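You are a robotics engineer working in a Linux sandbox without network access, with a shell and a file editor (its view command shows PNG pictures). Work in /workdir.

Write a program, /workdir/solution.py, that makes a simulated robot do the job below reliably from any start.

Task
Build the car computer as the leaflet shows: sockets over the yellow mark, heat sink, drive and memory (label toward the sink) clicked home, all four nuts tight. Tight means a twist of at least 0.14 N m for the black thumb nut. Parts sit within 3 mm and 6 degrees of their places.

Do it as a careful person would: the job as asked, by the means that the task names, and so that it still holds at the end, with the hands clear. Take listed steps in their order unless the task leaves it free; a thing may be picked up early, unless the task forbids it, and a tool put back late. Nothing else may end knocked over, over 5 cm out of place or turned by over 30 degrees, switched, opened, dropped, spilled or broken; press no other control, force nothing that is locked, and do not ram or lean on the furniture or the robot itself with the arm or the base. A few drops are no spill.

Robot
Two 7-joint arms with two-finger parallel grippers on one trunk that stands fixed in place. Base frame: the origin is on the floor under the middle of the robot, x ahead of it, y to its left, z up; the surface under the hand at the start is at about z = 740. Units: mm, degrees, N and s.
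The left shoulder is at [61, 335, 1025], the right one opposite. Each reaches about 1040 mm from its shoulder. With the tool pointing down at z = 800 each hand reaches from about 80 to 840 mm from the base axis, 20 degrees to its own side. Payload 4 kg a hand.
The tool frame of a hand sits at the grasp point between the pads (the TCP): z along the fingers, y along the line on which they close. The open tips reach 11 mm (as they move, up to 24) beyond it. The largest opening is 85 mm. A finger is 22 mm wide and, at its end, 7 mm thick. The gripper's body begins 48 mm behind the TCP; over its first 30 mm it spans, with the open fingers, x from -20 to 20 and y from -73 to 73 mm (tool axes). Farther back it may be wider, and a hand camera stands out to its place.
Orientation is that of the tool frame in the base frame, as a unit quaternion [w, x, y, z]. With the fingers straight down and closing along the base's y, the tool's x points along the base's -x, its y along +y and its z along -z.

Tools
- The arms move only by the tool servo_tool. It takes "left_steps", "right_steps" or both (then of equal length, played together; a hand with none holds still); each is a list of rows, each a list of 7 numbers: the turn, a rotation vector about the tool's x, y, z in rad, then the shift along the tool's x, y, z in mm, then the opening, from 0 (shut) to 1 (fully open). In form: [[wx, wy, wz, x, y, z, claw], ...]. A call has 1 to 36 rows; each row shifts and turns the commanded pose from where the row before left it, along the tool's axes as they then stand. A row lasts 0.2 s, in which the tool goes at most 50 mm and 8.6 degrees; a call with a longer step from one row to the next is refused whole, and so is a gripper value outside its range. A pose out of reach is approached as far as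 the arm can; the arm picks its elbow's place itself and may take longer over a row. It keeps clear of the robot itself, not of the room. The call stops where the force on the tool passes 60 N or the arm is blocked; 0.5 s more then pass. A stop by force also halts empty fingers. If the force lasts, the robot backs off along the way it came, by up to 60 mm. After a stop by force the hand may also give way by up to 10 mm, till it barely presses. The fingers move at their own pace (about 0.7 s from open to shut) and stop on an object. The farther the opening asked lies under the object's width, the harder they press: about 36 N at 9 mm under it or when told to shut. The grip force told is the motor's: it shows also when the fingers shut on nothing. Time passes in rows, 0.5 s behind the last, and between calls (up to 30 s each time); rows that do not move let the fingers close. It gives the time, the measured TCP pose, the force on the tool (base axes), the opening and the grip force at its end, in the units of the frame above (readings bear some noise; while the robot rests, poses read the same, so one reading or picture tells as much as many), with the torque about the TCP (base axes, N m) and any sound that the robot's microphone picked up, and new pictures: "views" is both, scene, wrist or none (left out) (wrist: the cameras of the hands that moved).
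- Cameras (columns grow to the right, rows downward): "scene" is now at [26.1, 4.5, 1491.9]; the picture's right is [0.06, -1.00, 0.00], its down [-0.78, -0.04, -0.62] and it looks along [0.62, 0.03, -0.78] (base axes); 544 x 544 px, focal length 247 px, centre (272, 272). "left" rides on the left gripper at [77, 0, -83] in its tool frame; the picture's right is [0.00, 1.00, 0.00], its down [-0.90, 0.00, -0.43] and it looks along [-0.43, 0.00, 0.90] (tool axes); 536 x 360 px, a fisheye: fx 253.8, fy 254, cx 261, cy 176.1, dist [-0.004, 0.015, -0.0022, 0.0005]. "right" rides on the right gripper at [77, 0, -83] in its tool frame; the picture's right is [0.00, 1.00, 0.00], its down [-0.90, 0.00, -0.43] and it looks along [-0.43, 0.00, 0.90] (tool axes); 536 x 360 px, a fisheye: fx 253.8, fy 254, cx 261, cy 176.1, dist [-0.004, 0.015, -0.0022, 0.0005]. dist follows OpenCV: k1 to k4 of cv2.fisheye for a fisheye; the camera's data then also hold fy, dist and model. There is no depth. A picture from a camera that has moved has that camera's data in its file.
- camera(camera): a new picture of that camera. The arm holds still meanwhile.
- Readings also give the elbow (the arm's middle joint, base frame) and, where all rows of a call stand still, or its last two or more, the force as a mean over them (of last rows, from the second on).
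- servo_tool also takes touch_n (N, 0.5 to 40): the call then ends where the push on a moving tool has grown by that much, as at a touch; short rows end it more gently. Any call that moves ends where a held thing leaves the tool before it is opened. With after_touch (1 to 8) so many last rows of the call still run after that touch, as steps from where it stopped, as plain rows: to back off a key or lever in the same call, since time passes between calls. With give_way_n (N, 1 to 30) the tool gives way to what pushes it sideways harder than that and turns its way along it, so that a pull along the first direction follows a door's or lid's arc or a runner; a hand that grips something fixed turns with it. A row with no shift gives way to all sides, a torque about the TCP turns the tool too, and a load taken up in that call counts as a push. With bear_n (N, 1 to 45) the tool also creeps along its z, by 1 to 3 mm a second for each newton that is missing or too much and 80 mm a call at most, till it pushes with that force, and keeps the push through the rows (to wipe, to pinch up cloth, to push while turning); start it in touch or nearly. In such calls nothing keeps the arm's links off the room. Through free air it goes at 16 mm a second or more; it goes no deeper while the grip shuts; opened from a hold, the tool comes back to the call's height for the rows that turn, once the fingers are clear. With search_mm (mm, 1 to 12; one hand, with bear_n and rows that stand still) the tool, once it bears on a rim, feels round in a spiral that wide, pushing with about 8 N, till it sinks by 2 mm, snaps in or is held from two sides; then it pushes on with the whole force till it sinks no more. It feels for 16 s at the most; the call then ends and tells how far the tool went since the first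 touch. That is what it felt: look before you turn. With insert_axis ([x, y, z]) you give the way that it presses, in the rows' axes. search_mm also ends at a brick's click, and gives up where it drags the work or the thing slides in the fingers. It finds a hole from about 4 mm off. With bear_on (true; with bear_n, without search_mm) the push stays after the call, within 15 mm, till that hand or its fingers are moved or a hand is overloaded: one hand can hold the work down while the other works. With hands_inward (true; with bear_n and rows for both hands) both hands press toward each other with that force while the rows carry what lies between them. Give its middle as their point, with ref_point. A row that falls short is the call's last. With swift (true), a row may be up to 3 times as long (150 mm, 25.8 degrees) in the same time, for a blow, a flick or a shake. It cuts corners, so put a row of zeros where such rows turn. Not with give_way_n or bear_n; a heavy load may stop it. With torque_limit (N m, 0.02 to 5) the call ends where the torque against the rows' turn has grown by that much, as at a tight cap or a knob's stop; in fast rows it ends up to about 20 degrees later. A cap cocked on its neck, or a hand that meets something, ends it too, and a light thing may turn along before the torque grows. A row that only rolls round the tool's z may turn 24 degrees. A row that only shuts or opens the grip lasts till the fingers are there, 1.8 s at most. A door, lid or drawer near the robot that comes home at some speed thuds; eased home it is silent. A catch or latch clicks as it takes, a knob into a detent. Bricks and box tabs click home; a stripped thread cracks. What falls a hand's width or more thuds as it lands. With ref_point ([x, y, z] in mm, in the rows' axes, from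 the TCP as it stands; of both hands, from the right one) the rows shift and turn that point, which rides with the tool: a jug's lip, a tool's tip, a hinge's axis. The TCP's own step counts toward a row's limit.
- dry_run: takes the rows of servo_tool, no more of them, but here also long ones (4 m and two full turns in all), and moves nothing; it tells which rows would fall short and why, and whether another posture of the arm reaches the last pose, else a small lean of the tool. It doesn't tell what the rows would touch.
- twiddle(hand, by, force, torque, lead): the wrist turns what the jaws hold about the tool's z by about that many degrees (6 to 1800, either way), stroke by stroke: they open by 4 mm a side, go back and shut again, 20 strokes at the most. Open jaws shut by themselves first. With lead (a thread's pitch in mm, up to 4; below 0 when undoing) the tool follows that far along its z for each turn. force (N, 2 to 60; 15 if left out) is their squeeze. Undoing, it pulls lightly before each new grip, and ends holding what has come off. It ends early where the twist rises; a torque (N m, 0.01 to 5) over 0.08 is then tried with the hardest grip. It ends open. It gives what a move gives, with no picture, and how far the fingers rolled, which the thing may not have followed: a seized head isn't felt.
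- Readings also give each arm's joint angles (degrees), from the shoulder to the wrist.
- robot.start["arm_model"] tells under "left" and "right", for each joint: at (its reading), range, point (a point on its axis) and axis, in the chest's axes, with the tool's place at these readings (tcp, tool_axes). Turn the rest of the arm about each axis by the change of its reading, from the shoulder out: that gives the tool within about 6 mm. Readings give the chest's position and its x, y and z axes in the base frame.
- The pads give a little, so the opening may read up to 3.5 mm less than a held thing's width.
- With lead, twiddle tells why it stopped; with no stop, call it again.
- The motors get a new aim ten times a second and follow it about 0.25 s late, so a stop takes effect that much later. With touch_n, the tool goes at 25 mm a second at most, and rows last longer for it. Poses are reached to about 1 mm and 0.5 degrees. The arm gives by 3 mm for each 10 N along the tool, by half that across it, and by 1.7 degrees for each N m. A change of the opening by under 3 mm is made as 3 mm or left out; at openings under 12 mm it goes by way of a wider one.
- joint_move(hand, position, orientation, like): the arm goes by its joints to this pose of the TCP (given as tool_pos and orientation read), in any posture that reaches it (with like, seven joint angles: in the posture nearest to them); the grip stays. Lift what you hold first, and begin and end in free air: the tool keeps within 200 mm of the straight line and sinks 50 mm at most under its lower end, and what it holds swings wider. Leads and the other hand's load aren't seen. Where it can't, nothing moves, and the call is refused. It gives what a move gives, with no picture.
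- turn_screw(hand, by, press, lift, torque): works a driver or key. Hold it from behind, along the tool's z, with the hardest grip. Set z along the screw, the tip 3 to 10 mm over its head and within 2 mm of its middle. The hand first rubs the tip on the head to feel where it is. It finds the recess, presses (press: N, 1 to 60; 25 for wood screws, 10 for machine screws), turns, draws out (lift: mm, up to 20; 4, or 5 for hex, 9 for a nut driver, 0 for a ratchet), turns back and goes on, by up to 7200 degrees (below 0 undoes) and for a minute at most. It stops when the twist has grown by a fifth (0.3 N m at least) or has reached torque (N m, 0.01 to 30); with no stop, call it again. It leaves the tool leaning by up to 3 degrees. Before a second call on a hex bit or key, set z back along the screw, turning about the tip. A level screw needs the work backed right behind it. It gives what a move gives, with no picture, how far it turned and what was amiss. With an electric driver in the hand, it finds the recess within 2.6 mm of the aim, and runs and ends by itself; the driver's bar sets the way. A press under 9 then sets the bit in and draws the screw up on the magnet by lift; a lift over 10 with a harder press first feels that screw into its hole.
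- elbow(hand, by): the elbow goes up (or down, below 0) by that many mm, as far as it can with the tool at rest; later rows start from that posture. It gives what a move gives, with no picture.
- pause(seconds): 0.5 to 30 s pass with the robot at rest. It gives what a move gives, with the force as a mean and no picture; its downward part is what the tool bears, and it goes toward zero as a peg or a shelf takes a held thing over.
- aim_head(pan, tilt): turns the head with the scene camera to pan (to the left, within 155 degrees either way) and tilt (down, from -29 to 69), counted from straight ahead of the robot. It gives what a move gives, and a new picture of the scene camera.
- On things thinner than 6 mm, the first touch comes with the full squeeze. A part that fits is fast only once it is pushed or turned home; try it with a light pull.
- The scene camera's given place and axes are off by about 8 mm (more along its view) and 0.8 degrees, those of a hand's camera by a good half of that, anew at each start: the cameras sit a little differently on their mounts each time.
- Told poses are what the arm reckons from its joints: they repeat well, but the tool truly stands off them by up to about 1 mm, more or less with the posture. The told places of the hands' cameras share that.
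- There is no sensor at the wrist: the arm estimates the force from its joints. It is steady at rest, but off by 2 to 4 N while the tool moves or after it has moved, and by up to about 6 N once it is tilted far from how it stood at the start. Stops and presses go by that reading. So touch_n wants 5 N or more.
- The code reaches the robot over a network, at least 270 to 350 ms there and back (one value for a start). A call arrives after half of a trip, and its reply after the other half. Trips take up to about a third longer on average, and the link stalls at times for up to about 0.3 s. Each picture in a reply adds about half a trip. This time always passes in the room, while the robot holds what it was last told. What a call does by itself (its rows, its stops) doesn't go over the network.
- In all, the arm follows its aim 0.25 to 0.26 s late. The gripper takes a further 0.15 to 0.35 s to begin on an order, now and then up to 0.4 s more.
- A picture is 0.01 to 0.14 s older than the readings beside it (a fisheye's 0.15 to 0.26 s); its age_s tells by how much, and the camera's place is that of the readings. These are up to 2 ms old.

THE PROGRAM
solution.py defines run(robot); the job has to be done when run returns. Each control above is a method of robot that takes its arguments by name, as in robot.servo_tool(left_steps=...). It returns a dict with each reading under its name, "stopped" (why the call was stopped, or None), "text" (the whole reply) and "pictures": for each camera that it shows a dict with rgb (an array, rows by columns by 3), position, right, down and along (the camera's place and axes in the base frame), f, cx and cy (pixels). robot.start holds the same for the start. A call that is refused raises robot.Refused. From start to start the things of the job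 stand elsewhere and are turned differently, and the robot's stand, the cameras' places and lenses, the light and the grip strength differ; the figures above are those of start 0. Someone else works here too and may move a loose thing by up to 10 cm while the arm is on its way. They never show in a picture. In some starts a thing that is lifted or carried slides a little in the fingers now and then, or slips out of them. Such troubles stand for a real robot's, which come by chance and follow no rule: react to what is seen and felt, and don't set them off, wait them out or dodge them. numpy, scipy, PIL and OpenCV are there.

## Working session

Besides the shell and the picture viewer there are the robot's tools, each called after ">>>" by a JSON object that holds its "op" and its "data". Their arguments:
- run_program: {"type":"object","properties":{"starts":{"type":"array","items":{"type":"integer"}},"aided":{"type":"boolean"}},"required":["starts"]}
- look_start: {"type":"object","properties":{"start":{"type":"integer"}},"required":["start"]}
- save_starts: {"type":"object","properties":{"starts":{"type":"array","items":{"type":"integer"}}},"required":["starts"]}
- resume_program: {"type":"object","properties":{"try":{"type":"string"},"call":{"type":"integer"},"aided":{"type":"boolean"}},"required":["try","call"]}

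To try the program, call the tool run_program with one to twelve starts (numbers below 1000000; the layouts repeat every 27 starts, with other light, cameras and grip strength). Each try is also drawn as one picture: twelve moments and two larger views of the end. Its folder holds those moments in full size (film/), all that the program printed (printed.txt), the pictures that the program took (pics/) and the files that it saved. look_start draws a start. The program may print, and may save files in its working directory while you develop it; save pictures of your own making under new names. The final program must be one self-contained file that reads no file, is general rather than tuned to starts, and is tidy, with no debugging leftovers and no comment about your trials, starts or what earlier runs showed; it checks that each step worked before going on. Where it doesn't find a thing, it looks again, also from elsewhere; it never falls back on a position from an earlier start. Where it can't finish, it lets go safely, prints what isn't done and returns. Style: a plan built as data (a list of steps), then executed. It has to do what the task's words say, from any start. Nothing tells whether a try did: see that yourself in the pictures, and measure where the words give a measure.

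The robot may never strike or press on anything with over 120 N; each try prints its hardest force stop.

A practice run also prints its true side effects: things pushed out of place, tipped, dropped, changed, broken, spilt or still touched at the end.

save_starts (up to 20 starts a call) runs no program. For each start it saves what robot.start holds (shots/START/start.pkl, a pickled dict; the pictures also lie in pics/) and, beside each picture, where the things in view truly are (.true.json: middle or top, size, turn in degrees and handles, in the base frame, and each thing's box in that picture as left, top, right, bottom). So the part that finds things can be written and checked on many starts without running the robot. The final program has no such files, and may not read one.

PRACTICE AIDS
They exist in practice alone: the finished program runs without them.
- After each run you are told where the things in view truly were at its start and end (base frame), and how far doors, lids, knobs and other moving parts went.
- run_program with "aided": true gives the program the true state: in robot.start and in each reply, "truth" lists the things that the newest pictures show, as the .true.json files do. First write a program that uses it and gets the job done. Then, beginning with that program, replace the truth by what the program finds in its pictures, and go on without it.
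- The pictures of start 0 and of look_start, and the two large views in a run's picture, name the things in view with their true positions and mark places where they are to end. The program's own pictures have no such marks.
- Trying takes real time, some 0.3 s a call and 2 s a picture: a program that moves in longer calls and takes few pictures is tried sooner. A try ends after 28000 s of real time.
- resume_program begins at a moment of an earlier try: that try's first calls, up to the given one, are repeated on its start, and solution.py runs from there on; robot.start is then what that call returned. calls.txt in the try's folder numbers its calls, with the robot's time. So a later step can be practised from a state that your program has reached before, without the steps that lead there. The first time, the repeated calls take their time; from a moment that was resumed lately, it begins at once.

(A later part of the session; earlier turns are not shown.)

View /workdir/v/a.png

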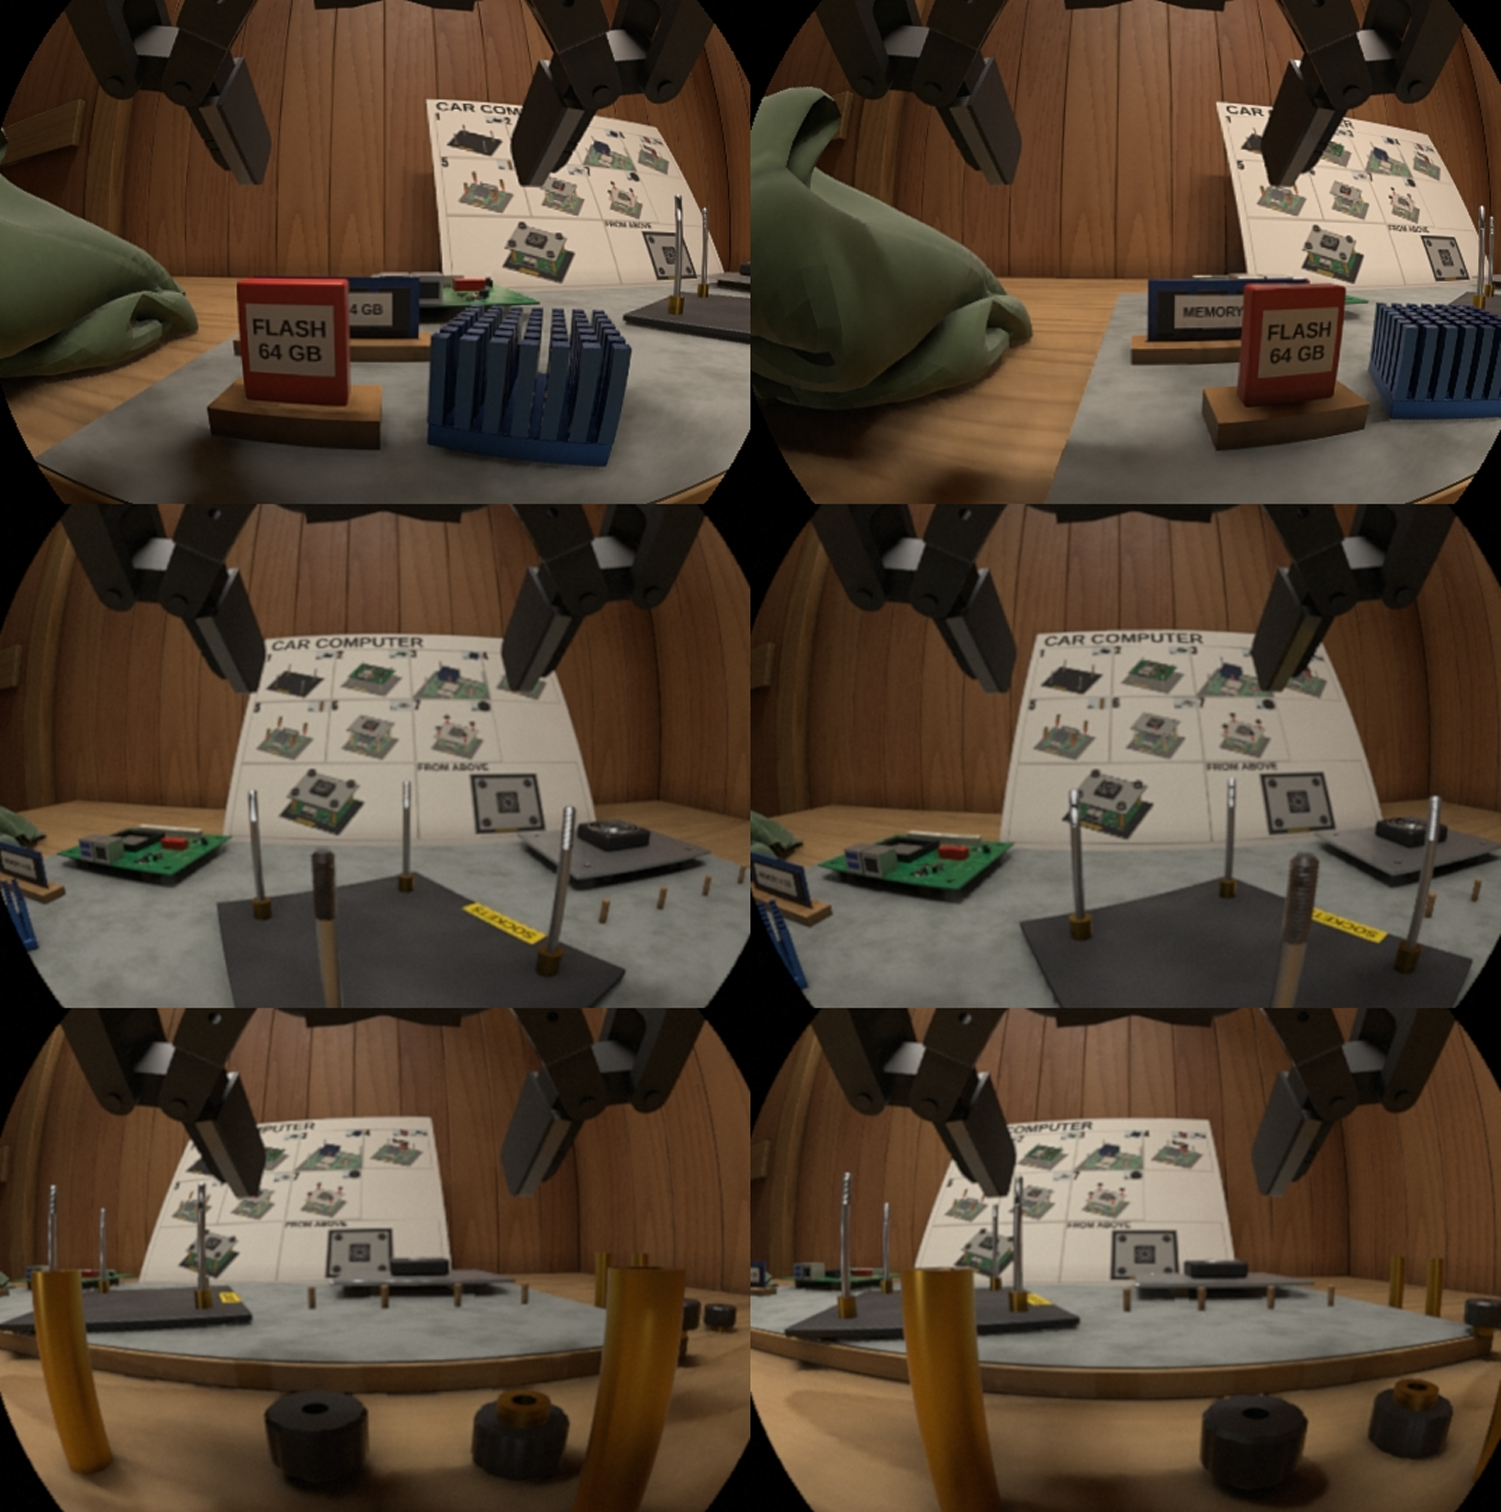

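```bash
cd /workdir; python3 - <<'E'
import pickle,cv2,numpy as np
V=pickle.load(open('runs/005_start1/views.pkl','rb'))
ims=[V[i]['pic']['rgb'][::-1,::-1,::-1][60:330,110:430] for i in (13,4,14,17,34,41)]
cv2.imwrite('v/a.png',cv2.resize(np.vstack([np.hstack(ims[i:i+3]) for i in (0,3)]),None,fx=1.8,fy=1.8,interpolation=cv2.INTER_CUBIC))
E
```

```text
(no output)
```

View /workdir/v/a.png

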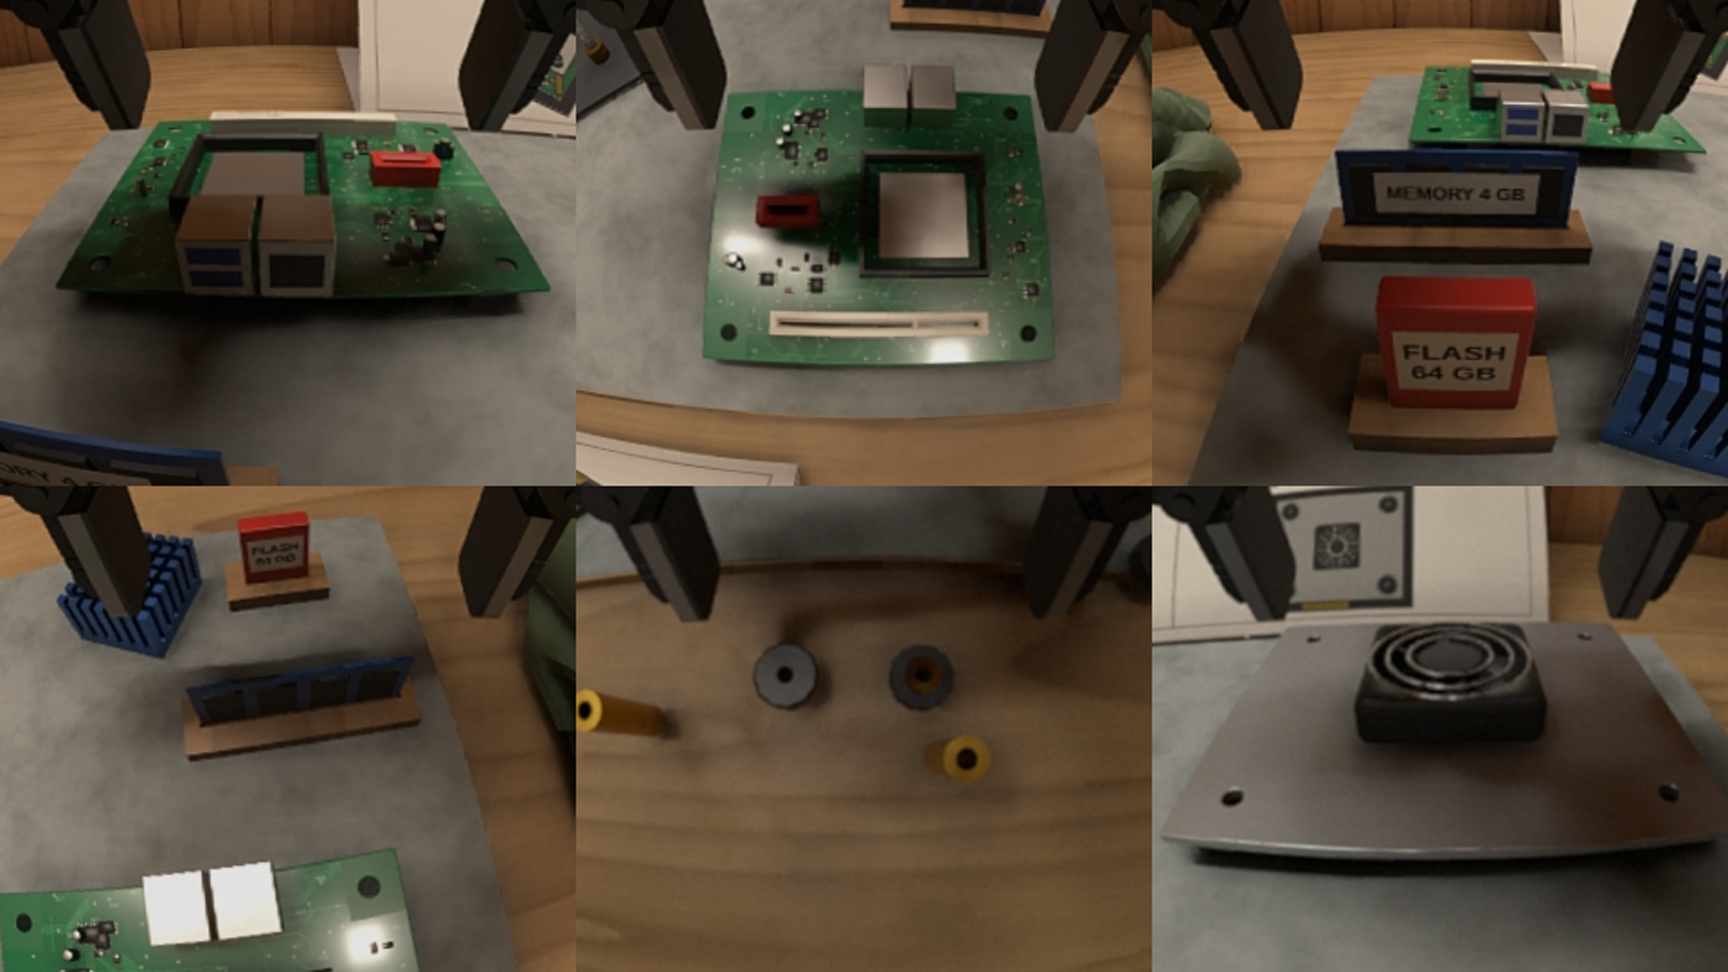

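```bash
cd /workdir; cat > dev/ba.py <<'E'
import pickle,sys,cv2,numpy as np
from scipy.spatial.transform import Rotation as Rot
from scipy.optimize import least_squares
from scipy.sparse import lil_matrix
def quat_R(q): return Rot.from_quat([q[1],q[2],q[3],q[0]]).as_matrix()
def camR(p):
    M=np.array([p['right'],p['down'],p['along']]).T; U,_,Vt=np.linalg.svd(M); return U@Vt
def proj(p,X):
    r=np.hypot(X[:,0],X[:,1]); th=np.arctan2(r,X[:,2]); k=p['dist']; t2=th*th
    d=th*(1+t2*(k[0]+t2*(k[1]+t2*(k[2]+t2*k[3]))))/np.maximum(r,1e-9)
    return np.c_[p['f']*d*X[:,0]+p['cx'],p['fy']*d*X[:,1]+p['cy']]
def unproj(p,uv):
    x=(uv[:,0]-p['cx'])/p['f']; y=(uv[:,1]-p['cy'])/p['fy']; r=np.hypot(x,y); th=r.copy(); k=p['dist']
    for _ in range(8):
        t2=th*th; th=r/(1+t2*(k[0]+t2*(k[1]+t2*(k[2]+t2*k[3]))))
    s=np.sin(th)/np.maximum(r,1e-9); return np.c_[x*s,y*s,np.cos(th)]
if __name__=='__main__':
    V=pickle.load(open(sys.argv[1],'rb'))
    for hand in ('left','right'):
        W=[v for v in V if v['hand']==hand]
        off=np.array([quat_R(v['q']).T@(v['pic']['position']-np.array(v['pos'])) for v in W])
        Rm=Rot.from_matrix([quat_R(v['q']).T@camR(v['pic']) for v in W]).mean()
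        print(hand,'mount',off.mean(0).round(2),off.std(0).round(2),Rm.as_matrix().round(4).tolist(),{k:W[0]['pic'][k] for k in('f','fy','cx','cy','dist')})
        sift=cv2.SIFT_create(contrastThreshold=0.015,enable_precise_upscale=True)
        F=[]
        for v in W:
            g=cv2.cvtColor(v['pic']['rgb'],cv2.COLOR_RGB2GRAY)
            m=np.zeros(g.shape,np.uint8); cv2.circle(m,(261,176),255,255,-1); m[215:,:185]=0; m[215:,345:]=0; m[330:]=0
            k,d=sift.detectAndCompute(g,m); uv=np.array([a.pt for a in k])
            F.append((uv,d,unproj(v['pic'],uv)@camR(v['pic']).T))
        obs=[]
        for i in range(len(W)):
            for j in range(i+1,len(W)):
                ci,cj=W[i]['pic']['position'],W[j]['pic']['position']
                if np.linalg.norm(ci-cj)<25: continue
                for m in cv2.BFMatcher().knnMatch(F[i][1],F[j][1],k=2):
                    if m[0].distance<.7*m[1].distance:
                        a,b=F[i][2][m[0].queryIdx],F[j][2][m[0].trainIdx]
                        t=np.linalg.lstsq(np.c_[a,-b],cj-ci,rcond=None)[0]
                        if min(t)>50 and max(t)<500 and np.linalg.norm(ci+t[0]*a-cj-t[1]*b)<20 and a@b<.995:
                            obs.append((i,j,*F[i][0][m[0].queryIdx],*F[j][0][m[0].trainIdx]))
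        obs=np.array(obs); I,J=obs[:,0].astype(int),obs[:,1].astype(int); print(len(obs),'matches',np.bincount(np.r_[I,J]))
        C=np.array([v['pic']['position'] for v in W]); R=np.array([camR(v['pic']) for v in W]); n=len(W)
        def res(x,per,intr):
            p=dict(W[0]['pic'])
            if intr: p['f']*=1+x[6]; p['fy']*=1+x[6]; p['cx']+=x[7]; p['cy']+=x[8]
            a,b=unproj(p,obs[:,2:4]),unproj(p,obs[:,4:6])
            Ri=R@Rot.from_rotvec(x[3:6]).as_matrix(); Ci=C+R@x[:3]
            pr=[]
            if per:
                d=x[9:].reshape(n,6); Ci=Ci+d[:,:3]; Ri=Rot.from_rotvec(d[:,3:]).as_matrix()@Ri; pr=(d/[1,1,1,.003,.003,.003]).ravel()*.3
            a=np.einsum('nij,nj->ni',Ri[I],a); b=np.einsum('nij,nj->ni',Ri[J],b); t=Ci[J]-Ci[I]
            e=np.einsum('ni,ni->n',np.cross(a,b),t)/np.sqrt((np.cross(t,a)**2).sum(1)+(np.cross(t,b)**2).sum(1))
            return np.r_[e*254,pr]
        x=np.zeros(9)
        for per,intr in((0,0),(0,1),(1,0),(1,1)):
            if per and len(x)==9: x=np.r_[x,np.zeros(6*n)]
            s=least_squares(res,x,args=(per,intr),loss='cauchy',f_scale=.3,x_scale='jac',max_nfev=40); x=s.x
            print(per,intr,x[:3].round(2),np.degrees(x[3:6]).round(3),x[6:9].round(4),'med',np.median(abs(s.fun[:len(obs)])).round(3))
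        d=x[9:].reshape(n,6); print('per view',d[:,:3].std(0).round(2),np.degrees(d[:,3:]).std(0).round(3))
E
python3 dev/ba.py runs/005_start1/views.pkl
```

```text
left mount [ 77.14  -0.13 -82.41] [0.75 0.7  0.32] [[-0.0007, -0.9026, -0.4305], [1.0, -0.0006, -0.0003], [-0.0, -0.4305, 0.9026]] {'f': 253.8, 'fy': 254.0, 'cx': 261.0, 'cy': 176.1, 'dist': array([-0.004 ,  0.015 , -0.0022,  0.0005])}
1611 matches [119 124 176 167 171 136 117 113 118 211 125 143 142  76  85 131 274 121
 116  83 122 157  69  57  69]
0 0 [ 1.49 -2.83  3.27] [-0.149  0.404 -0.394] [0. 0. 0.] med 0.558
0 1 [ 1.4  -2.69  3.29] [-0.291  0.331 -0.396] [-2.000e-04 -4.090e-01  7.498e-01] med 0.555
1 0 [ 1.44 -2.98  3.81] [-0.182  0.391 -0.356] [-29590.8946  53453.1121 -58361.6496] med 0.479
1 1 [ 1.42 -3.57  0.52] [ 0.007  0.384 -1.196] [-29973.8994  52603.5531 -89048.3766] med 12.95
per view [0.69 0.29 0.38] [0.146 0.063 0.863]
right mount [ 76.49  -0.22 -82.14] [0.54 0.23 0.17] [[-0.0006, -0.9025, -0.4306], [1.0, -0.0005, -0.0002], [-0.0, -0.4306, 0.9025]] {'f': 253.8, 'fy': 254.0, 'cx': 261.0, 'cy': 176.1, 'dist': array([-0.004 ,  0.015 , -0.0022,  0.0005])}
839 matches [ 39  50  49  46  35 276 243 152 175  45  22  34 100 123 111  94  84]
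0 0 [ 0.31 -2.7   0.39] [-0.155 -0.133  0.333] [0. 0. 0.] med 0.235
0 1 [ 0.27 -2.7   0.9 ] [-0.102 -0.231  0.326] [-0.0015 -0.4718 -0.333 ] med 0.24
1 0 [-0.12 -1.46  1.57] [-0.105 -0.308  0.266] [-20.7211 -24.4002 -16.953 ] med 0.168
1 1 [-0.12 -1.46  1.57] [-0.105 -0.308  0.266] [-20.7211 -24.4002 -16.953 ] med 2.428
per view [ 0.46  7.94 24.97] [ 1.116  1.002 11.027]
```

```bash
cd /workdir; python3 - <<'E'
import sys; sys.path.insert(0,'dev')
from ba import *
V=pickle.load(open('runs/005_start1/views.pkl','rb'))
Rn=np.array([[0,-0.9025,-0.4306],[1,0,0],[0,-0.4306,0.9025]])
for i,v in enumerate(V):
    R=quat_R(v['q']); p=v['pic']; d=p['position']-np.array(v['pos'])
    Rt=camR(p)@Rn.T
    print(i,v['hand'][0],(R.T@d).round(2),(Rt.T@d).round(2),np.degrees(Rot.from_matrix(R.T@Rt).as_rotvec()).round(2),(d-Rt@[77,0,-82.5]).round(2))
E
```

```text
0 l [ 77.49  -0.64 -82.11] [ 77.45  -0.79 -82.14] [ 0.09 -0.02  0.02] [-0.5  -0.79 -0.3 ]
1 l [ 77.39  -0.68 -82.45] [ 77.49  -0.91 -82.35] [0.05 0.07 0.12] [-0.49 -0.93 -0.08]
2 l [ 77.7   -0.84 -82.25] [ 77.68  -0.76 -82.26] [-0.04 -0.01 -0.02] [-0.53 -0.9  -0.14]
3 l [ 76.82   1.17 -81.9 ] [ 76.82   1.19 -81.89] [-0.07  0.    0.06] [-0.89 -0.8  -0.62]
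4 l [ 76.03   0.55 -82.36] [ 76.11   0.5  -82.29] [-0.04  0.05  0.08] [-0.84 -0.5  -0.36]
5 l [ 75.74   0.18 -82.69] [ 75.8    0.22 -82.63] [-0.06  0.04  0.03] [-0.69 -1.   -0.07]
6 l [ 7.600e+01  4.000e-02 -8.241e+01] [ 7.596e+01  8.000e-02 -8.244e+01] [-0.05 -0.02  0.02] [-0.55 -0.85 -0.24]
7 l [ 7.583e+01 -4.000e-02 -8.220e+01] [ 75.79  -0.   -82.23] [ 0.02 -0.03 -0.05] [-0.72 -0.89 -0.46]
8 l [ 7.572e+01 -8.000e-02 -8.245e+01] [ 7.575e+01  2.000e-02 -8.242e+01] [-0.05  0.02 -0.03] [-0.88 -0.85 -0.27]
9 l [ 76.6    1.03 -82.49] [ 76.65   1.12 -82.44] [-0.06  0.03 -0.01] [-0.91 -0.71 -0.19]
10 l [ 77.89  -0.61 -82.13] [ 77.87  -0.74 -82.14] [-0.04 -0.01  0.15] [-0.84 -0.75 -0.43]
11 l [ 77.68  -0.78 -82.27] [ 77.67  -0.83 -82.27] [-0.01  0.    0.05] [-0.67 -0.83 -0.25]
12 l [ 77.41  -1.05 -82.52] [ 77.4   -1.07 -82.52] [-0.03 -0.01  0.04] [-0.4  -1.07  0.02]
13 l [ 77.76  -0.73 -82.71] [ 77.61  -0.87 -82.84] [ 0.06 -0.1   0.03] [-0.71 -0.87 -0.  ]
14 l [ 77.93  -0.75 -82.56] [ 78.02  -0.77 -82.46] [ 0.02  0.07 -0.01] [-0.88 -0.78 -0.53]
15 l [ 77.86  -0.63 -82.25] [ 77.83  -0.78 -82.27] [ 0.08 -0.02  0.03] [-0.84 -0.78 -0.22]
16 l [ 78.05   0.61 -82.37] [ 78.03   0.64 -82.38] [-0.06 -0.01  0.03] [-0.65 -1.04 -0.11]
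17 l [ 76.55   0.91 -82.3 ] [ 76.64   0.88 -82.21] [-0.05  0.06  0.08] [-0.5  -0.8  -0.29]
18 l [ 77.58   0.75 -82.15] [ 77.6    0.63 -82.13] [0.03 0.01 0.06] [-0.63 -0.61 -0.36]
19 l [ 77.01  -0.28 -82.22] [ 77.1   -0.51 -82.12] [0.08 0.07 0.08] [-0.21 -0.51 -0.33]
20 l [ 77.59  -0.57 -83.33] [ 77.56  -0.66 -83.35] [ 0.03 -0.02  0.04] [-1.02 -0.67 -0.1 ]
21 l [ 77.91  -0.54 -83.29] [ 77.84  -0.58 -83.35] [ 0.02 -0.05  0.01] [-1.16 -0.58 -0.34]
22 l [ 77.48  -0.9  -82.24] [ 77.41  -0.93 -82.3 ] [ 0.02 -0.04 -0.  ] [-0.44 -0.93 -0.14]
23 l [ 77.59  -0.6  -82.14] [ 77.53  -0.78 -82.19] [ 0.01 -0.04  0.12] [-0.5  -0.83 -0.23]
24 l [ 76.87   1.13 -82.44] [ 77.02   1.1  -82.3 ] [ 0.03  0.11 -0.01] [-0.93 -0.6  -0.18]
25 r [ 76.43  -0.64 -81.91] [ 76.41  -0.68 -81.92] [ 0.03 -0.01 -0.  ] [ 0.49 -0.68 -0.65]
26 r [ 76.16  -0.14 -82.16] [ 76.13  -0.2  -82.18] [ 0.03 -0.02  0.01] [ 0.81 -0.2  -0.44]
27 r [ 76.16  -0.14 -82.16] [ 76.13  -0.2  -82.18] [ 0.03 -0.02  0.01] [ 0.81 -0.2  -0.44]
28 r [ 76.16  -0.26 -82.16] [ 76.13  -0.38 -82.18] [-0.01 -0.02  0.1 ] [ 0.8  -0.39 -0.44]
29 r [ 75.9   -0.36 -82.32] [ 75.98  -0.45 -82.24] [-0.04  0.06  0.11] [ 0.96 -0.46 -0.4 ]
30 r [ 77.26  -0.44 -82.08] [ 77.21  -0.58 -82.12] [ 0.03 -0.03  0.07] [ 0.23 -0.58 -0.37]
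31 r [ 77.09  -0.2  -81.93] [ 77.13  -0.23 -81.89] [0.01 0.03 0.02] [ 0.47 -0.23 -0.4 ]
32 r [ 77.71  -0.33 -82.27] [ 77.63  -0.33 -82.34] [ 0.01 -0.05 -0.01] [-0.16 -0.32 -0.64]
33 r [ 77.5   -0.1  -82.06] [ 7.744e+01 -4.000e-02 -8.211e+01] [-0.06 -0.04  0.01] [ 0.13 -0.04 -0.58]
34 r [ 76.09  -0.21 -82.54] [ 76.17  -0.37 -82.46] [0.01 0.06 0.11] [ 0.77 -0.37 -0.31]
35 r [ 76.18   0.35 -82.25] [ 76.22   0.44 -82.2 ] [-0.02  0.03 -0.04] [ 0.78 -0.12 -0.5 ]
36 r [ 76.04   0.22 -82.31] [ 76.02   0.18 -82.33] [-0.   -0.02  0.03] [ 0.8  -0.41 -0.46]
37 r [ 76.39  -0.37 -82.21] [ 76.33  -0.39 -82.26] [-0.03 -0.04  0.05] [ 0.64 -0.39 -0.27]
38 r [ 76.2   -0.26 -81.96] [ 76.2   -0.37 -81.96] [ 0.02 -0.    0.06] [ 0.76 -0.38 -0.58]
39 r [ 76.05  -0.09 -82.16] [ 76.04  -0.11 -82.16] [-0.01 -0.    0.03] [ 0.93 -0.14 -0.39]
40 r [ 76.34  -0.25 -81.88] [ 76.31  -0.26 -81.9 ] [-0.02 -0.02  0.04] [ 0.64 -0.29 -0.63]
41 r [ 76.71  -0.44 -81.98] [ 76.79  -0.39 -81.91] [-0.01  0.05 -0.03] [ 0.47 -0.39 -0.4 ]
```

```bash
cd /workdir; cat > dev/ortho0.py <<'E'
import sys; sys.path.insert(0,'dev')
from ba import *
V=pickle.load(open('runs/005_start1/views.pkl','rb'))
cal={'left':([1.45,-2.9,3.5],[-.17,.40,-.38]),'right':([.3,-2.7,.6],[-.13,-.18,.33])}
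def ortho(i,c,yaw,half=80,s=5):
    v=V[i]; p=v['pic']; R0=camR(p); t,r=cal[v['hand']]
    C=p['position']+R0@t; R=R0@Rot.from_rotvec(np.radians(r)).as_matrix()
    g=np.arange(-half*s,half*s)/s
    X,Y=np.meshgrid(-g,-g,indexing='ij')
    P=np.c_[X.ravel(),Y.ravel(),0*X.ravel()]@Rot.from_euler('z',yaw,degrees=True).as_matrix().T+c
    uv=proj(p,(P-C)@R).astype(np.float32).reshape(len(g),len(g),2)
    im=cv2.remap(np.ascontiguousarray(p['rgb'][:,:,::-1]),uv[...,0],uv[...,1],cv2.INTER_CUBIC)
    for k in range(-half,half+1,10):
        q=(half-k)*s; cv2.line(im,(q,0),(q,8),(0,255,255)); cv2.line(im,(0,q),(8,q),(0,255,255))
        if k%20==0: cv2.putText(im,str(k),(q-10,22),0,.4,(0,255,255)); cv2.putText(im,str(k),(10,q+4),0,.4,(0,255,255))
    return im
cv2.imwrite('v/a.png',np.hstack([ortho(4,(791,138,763.6),0),ortho(24,(678,-69,756),118,)[:, :]]))
E
python3 dev/ortho0.py
```

```text
(no output)
```

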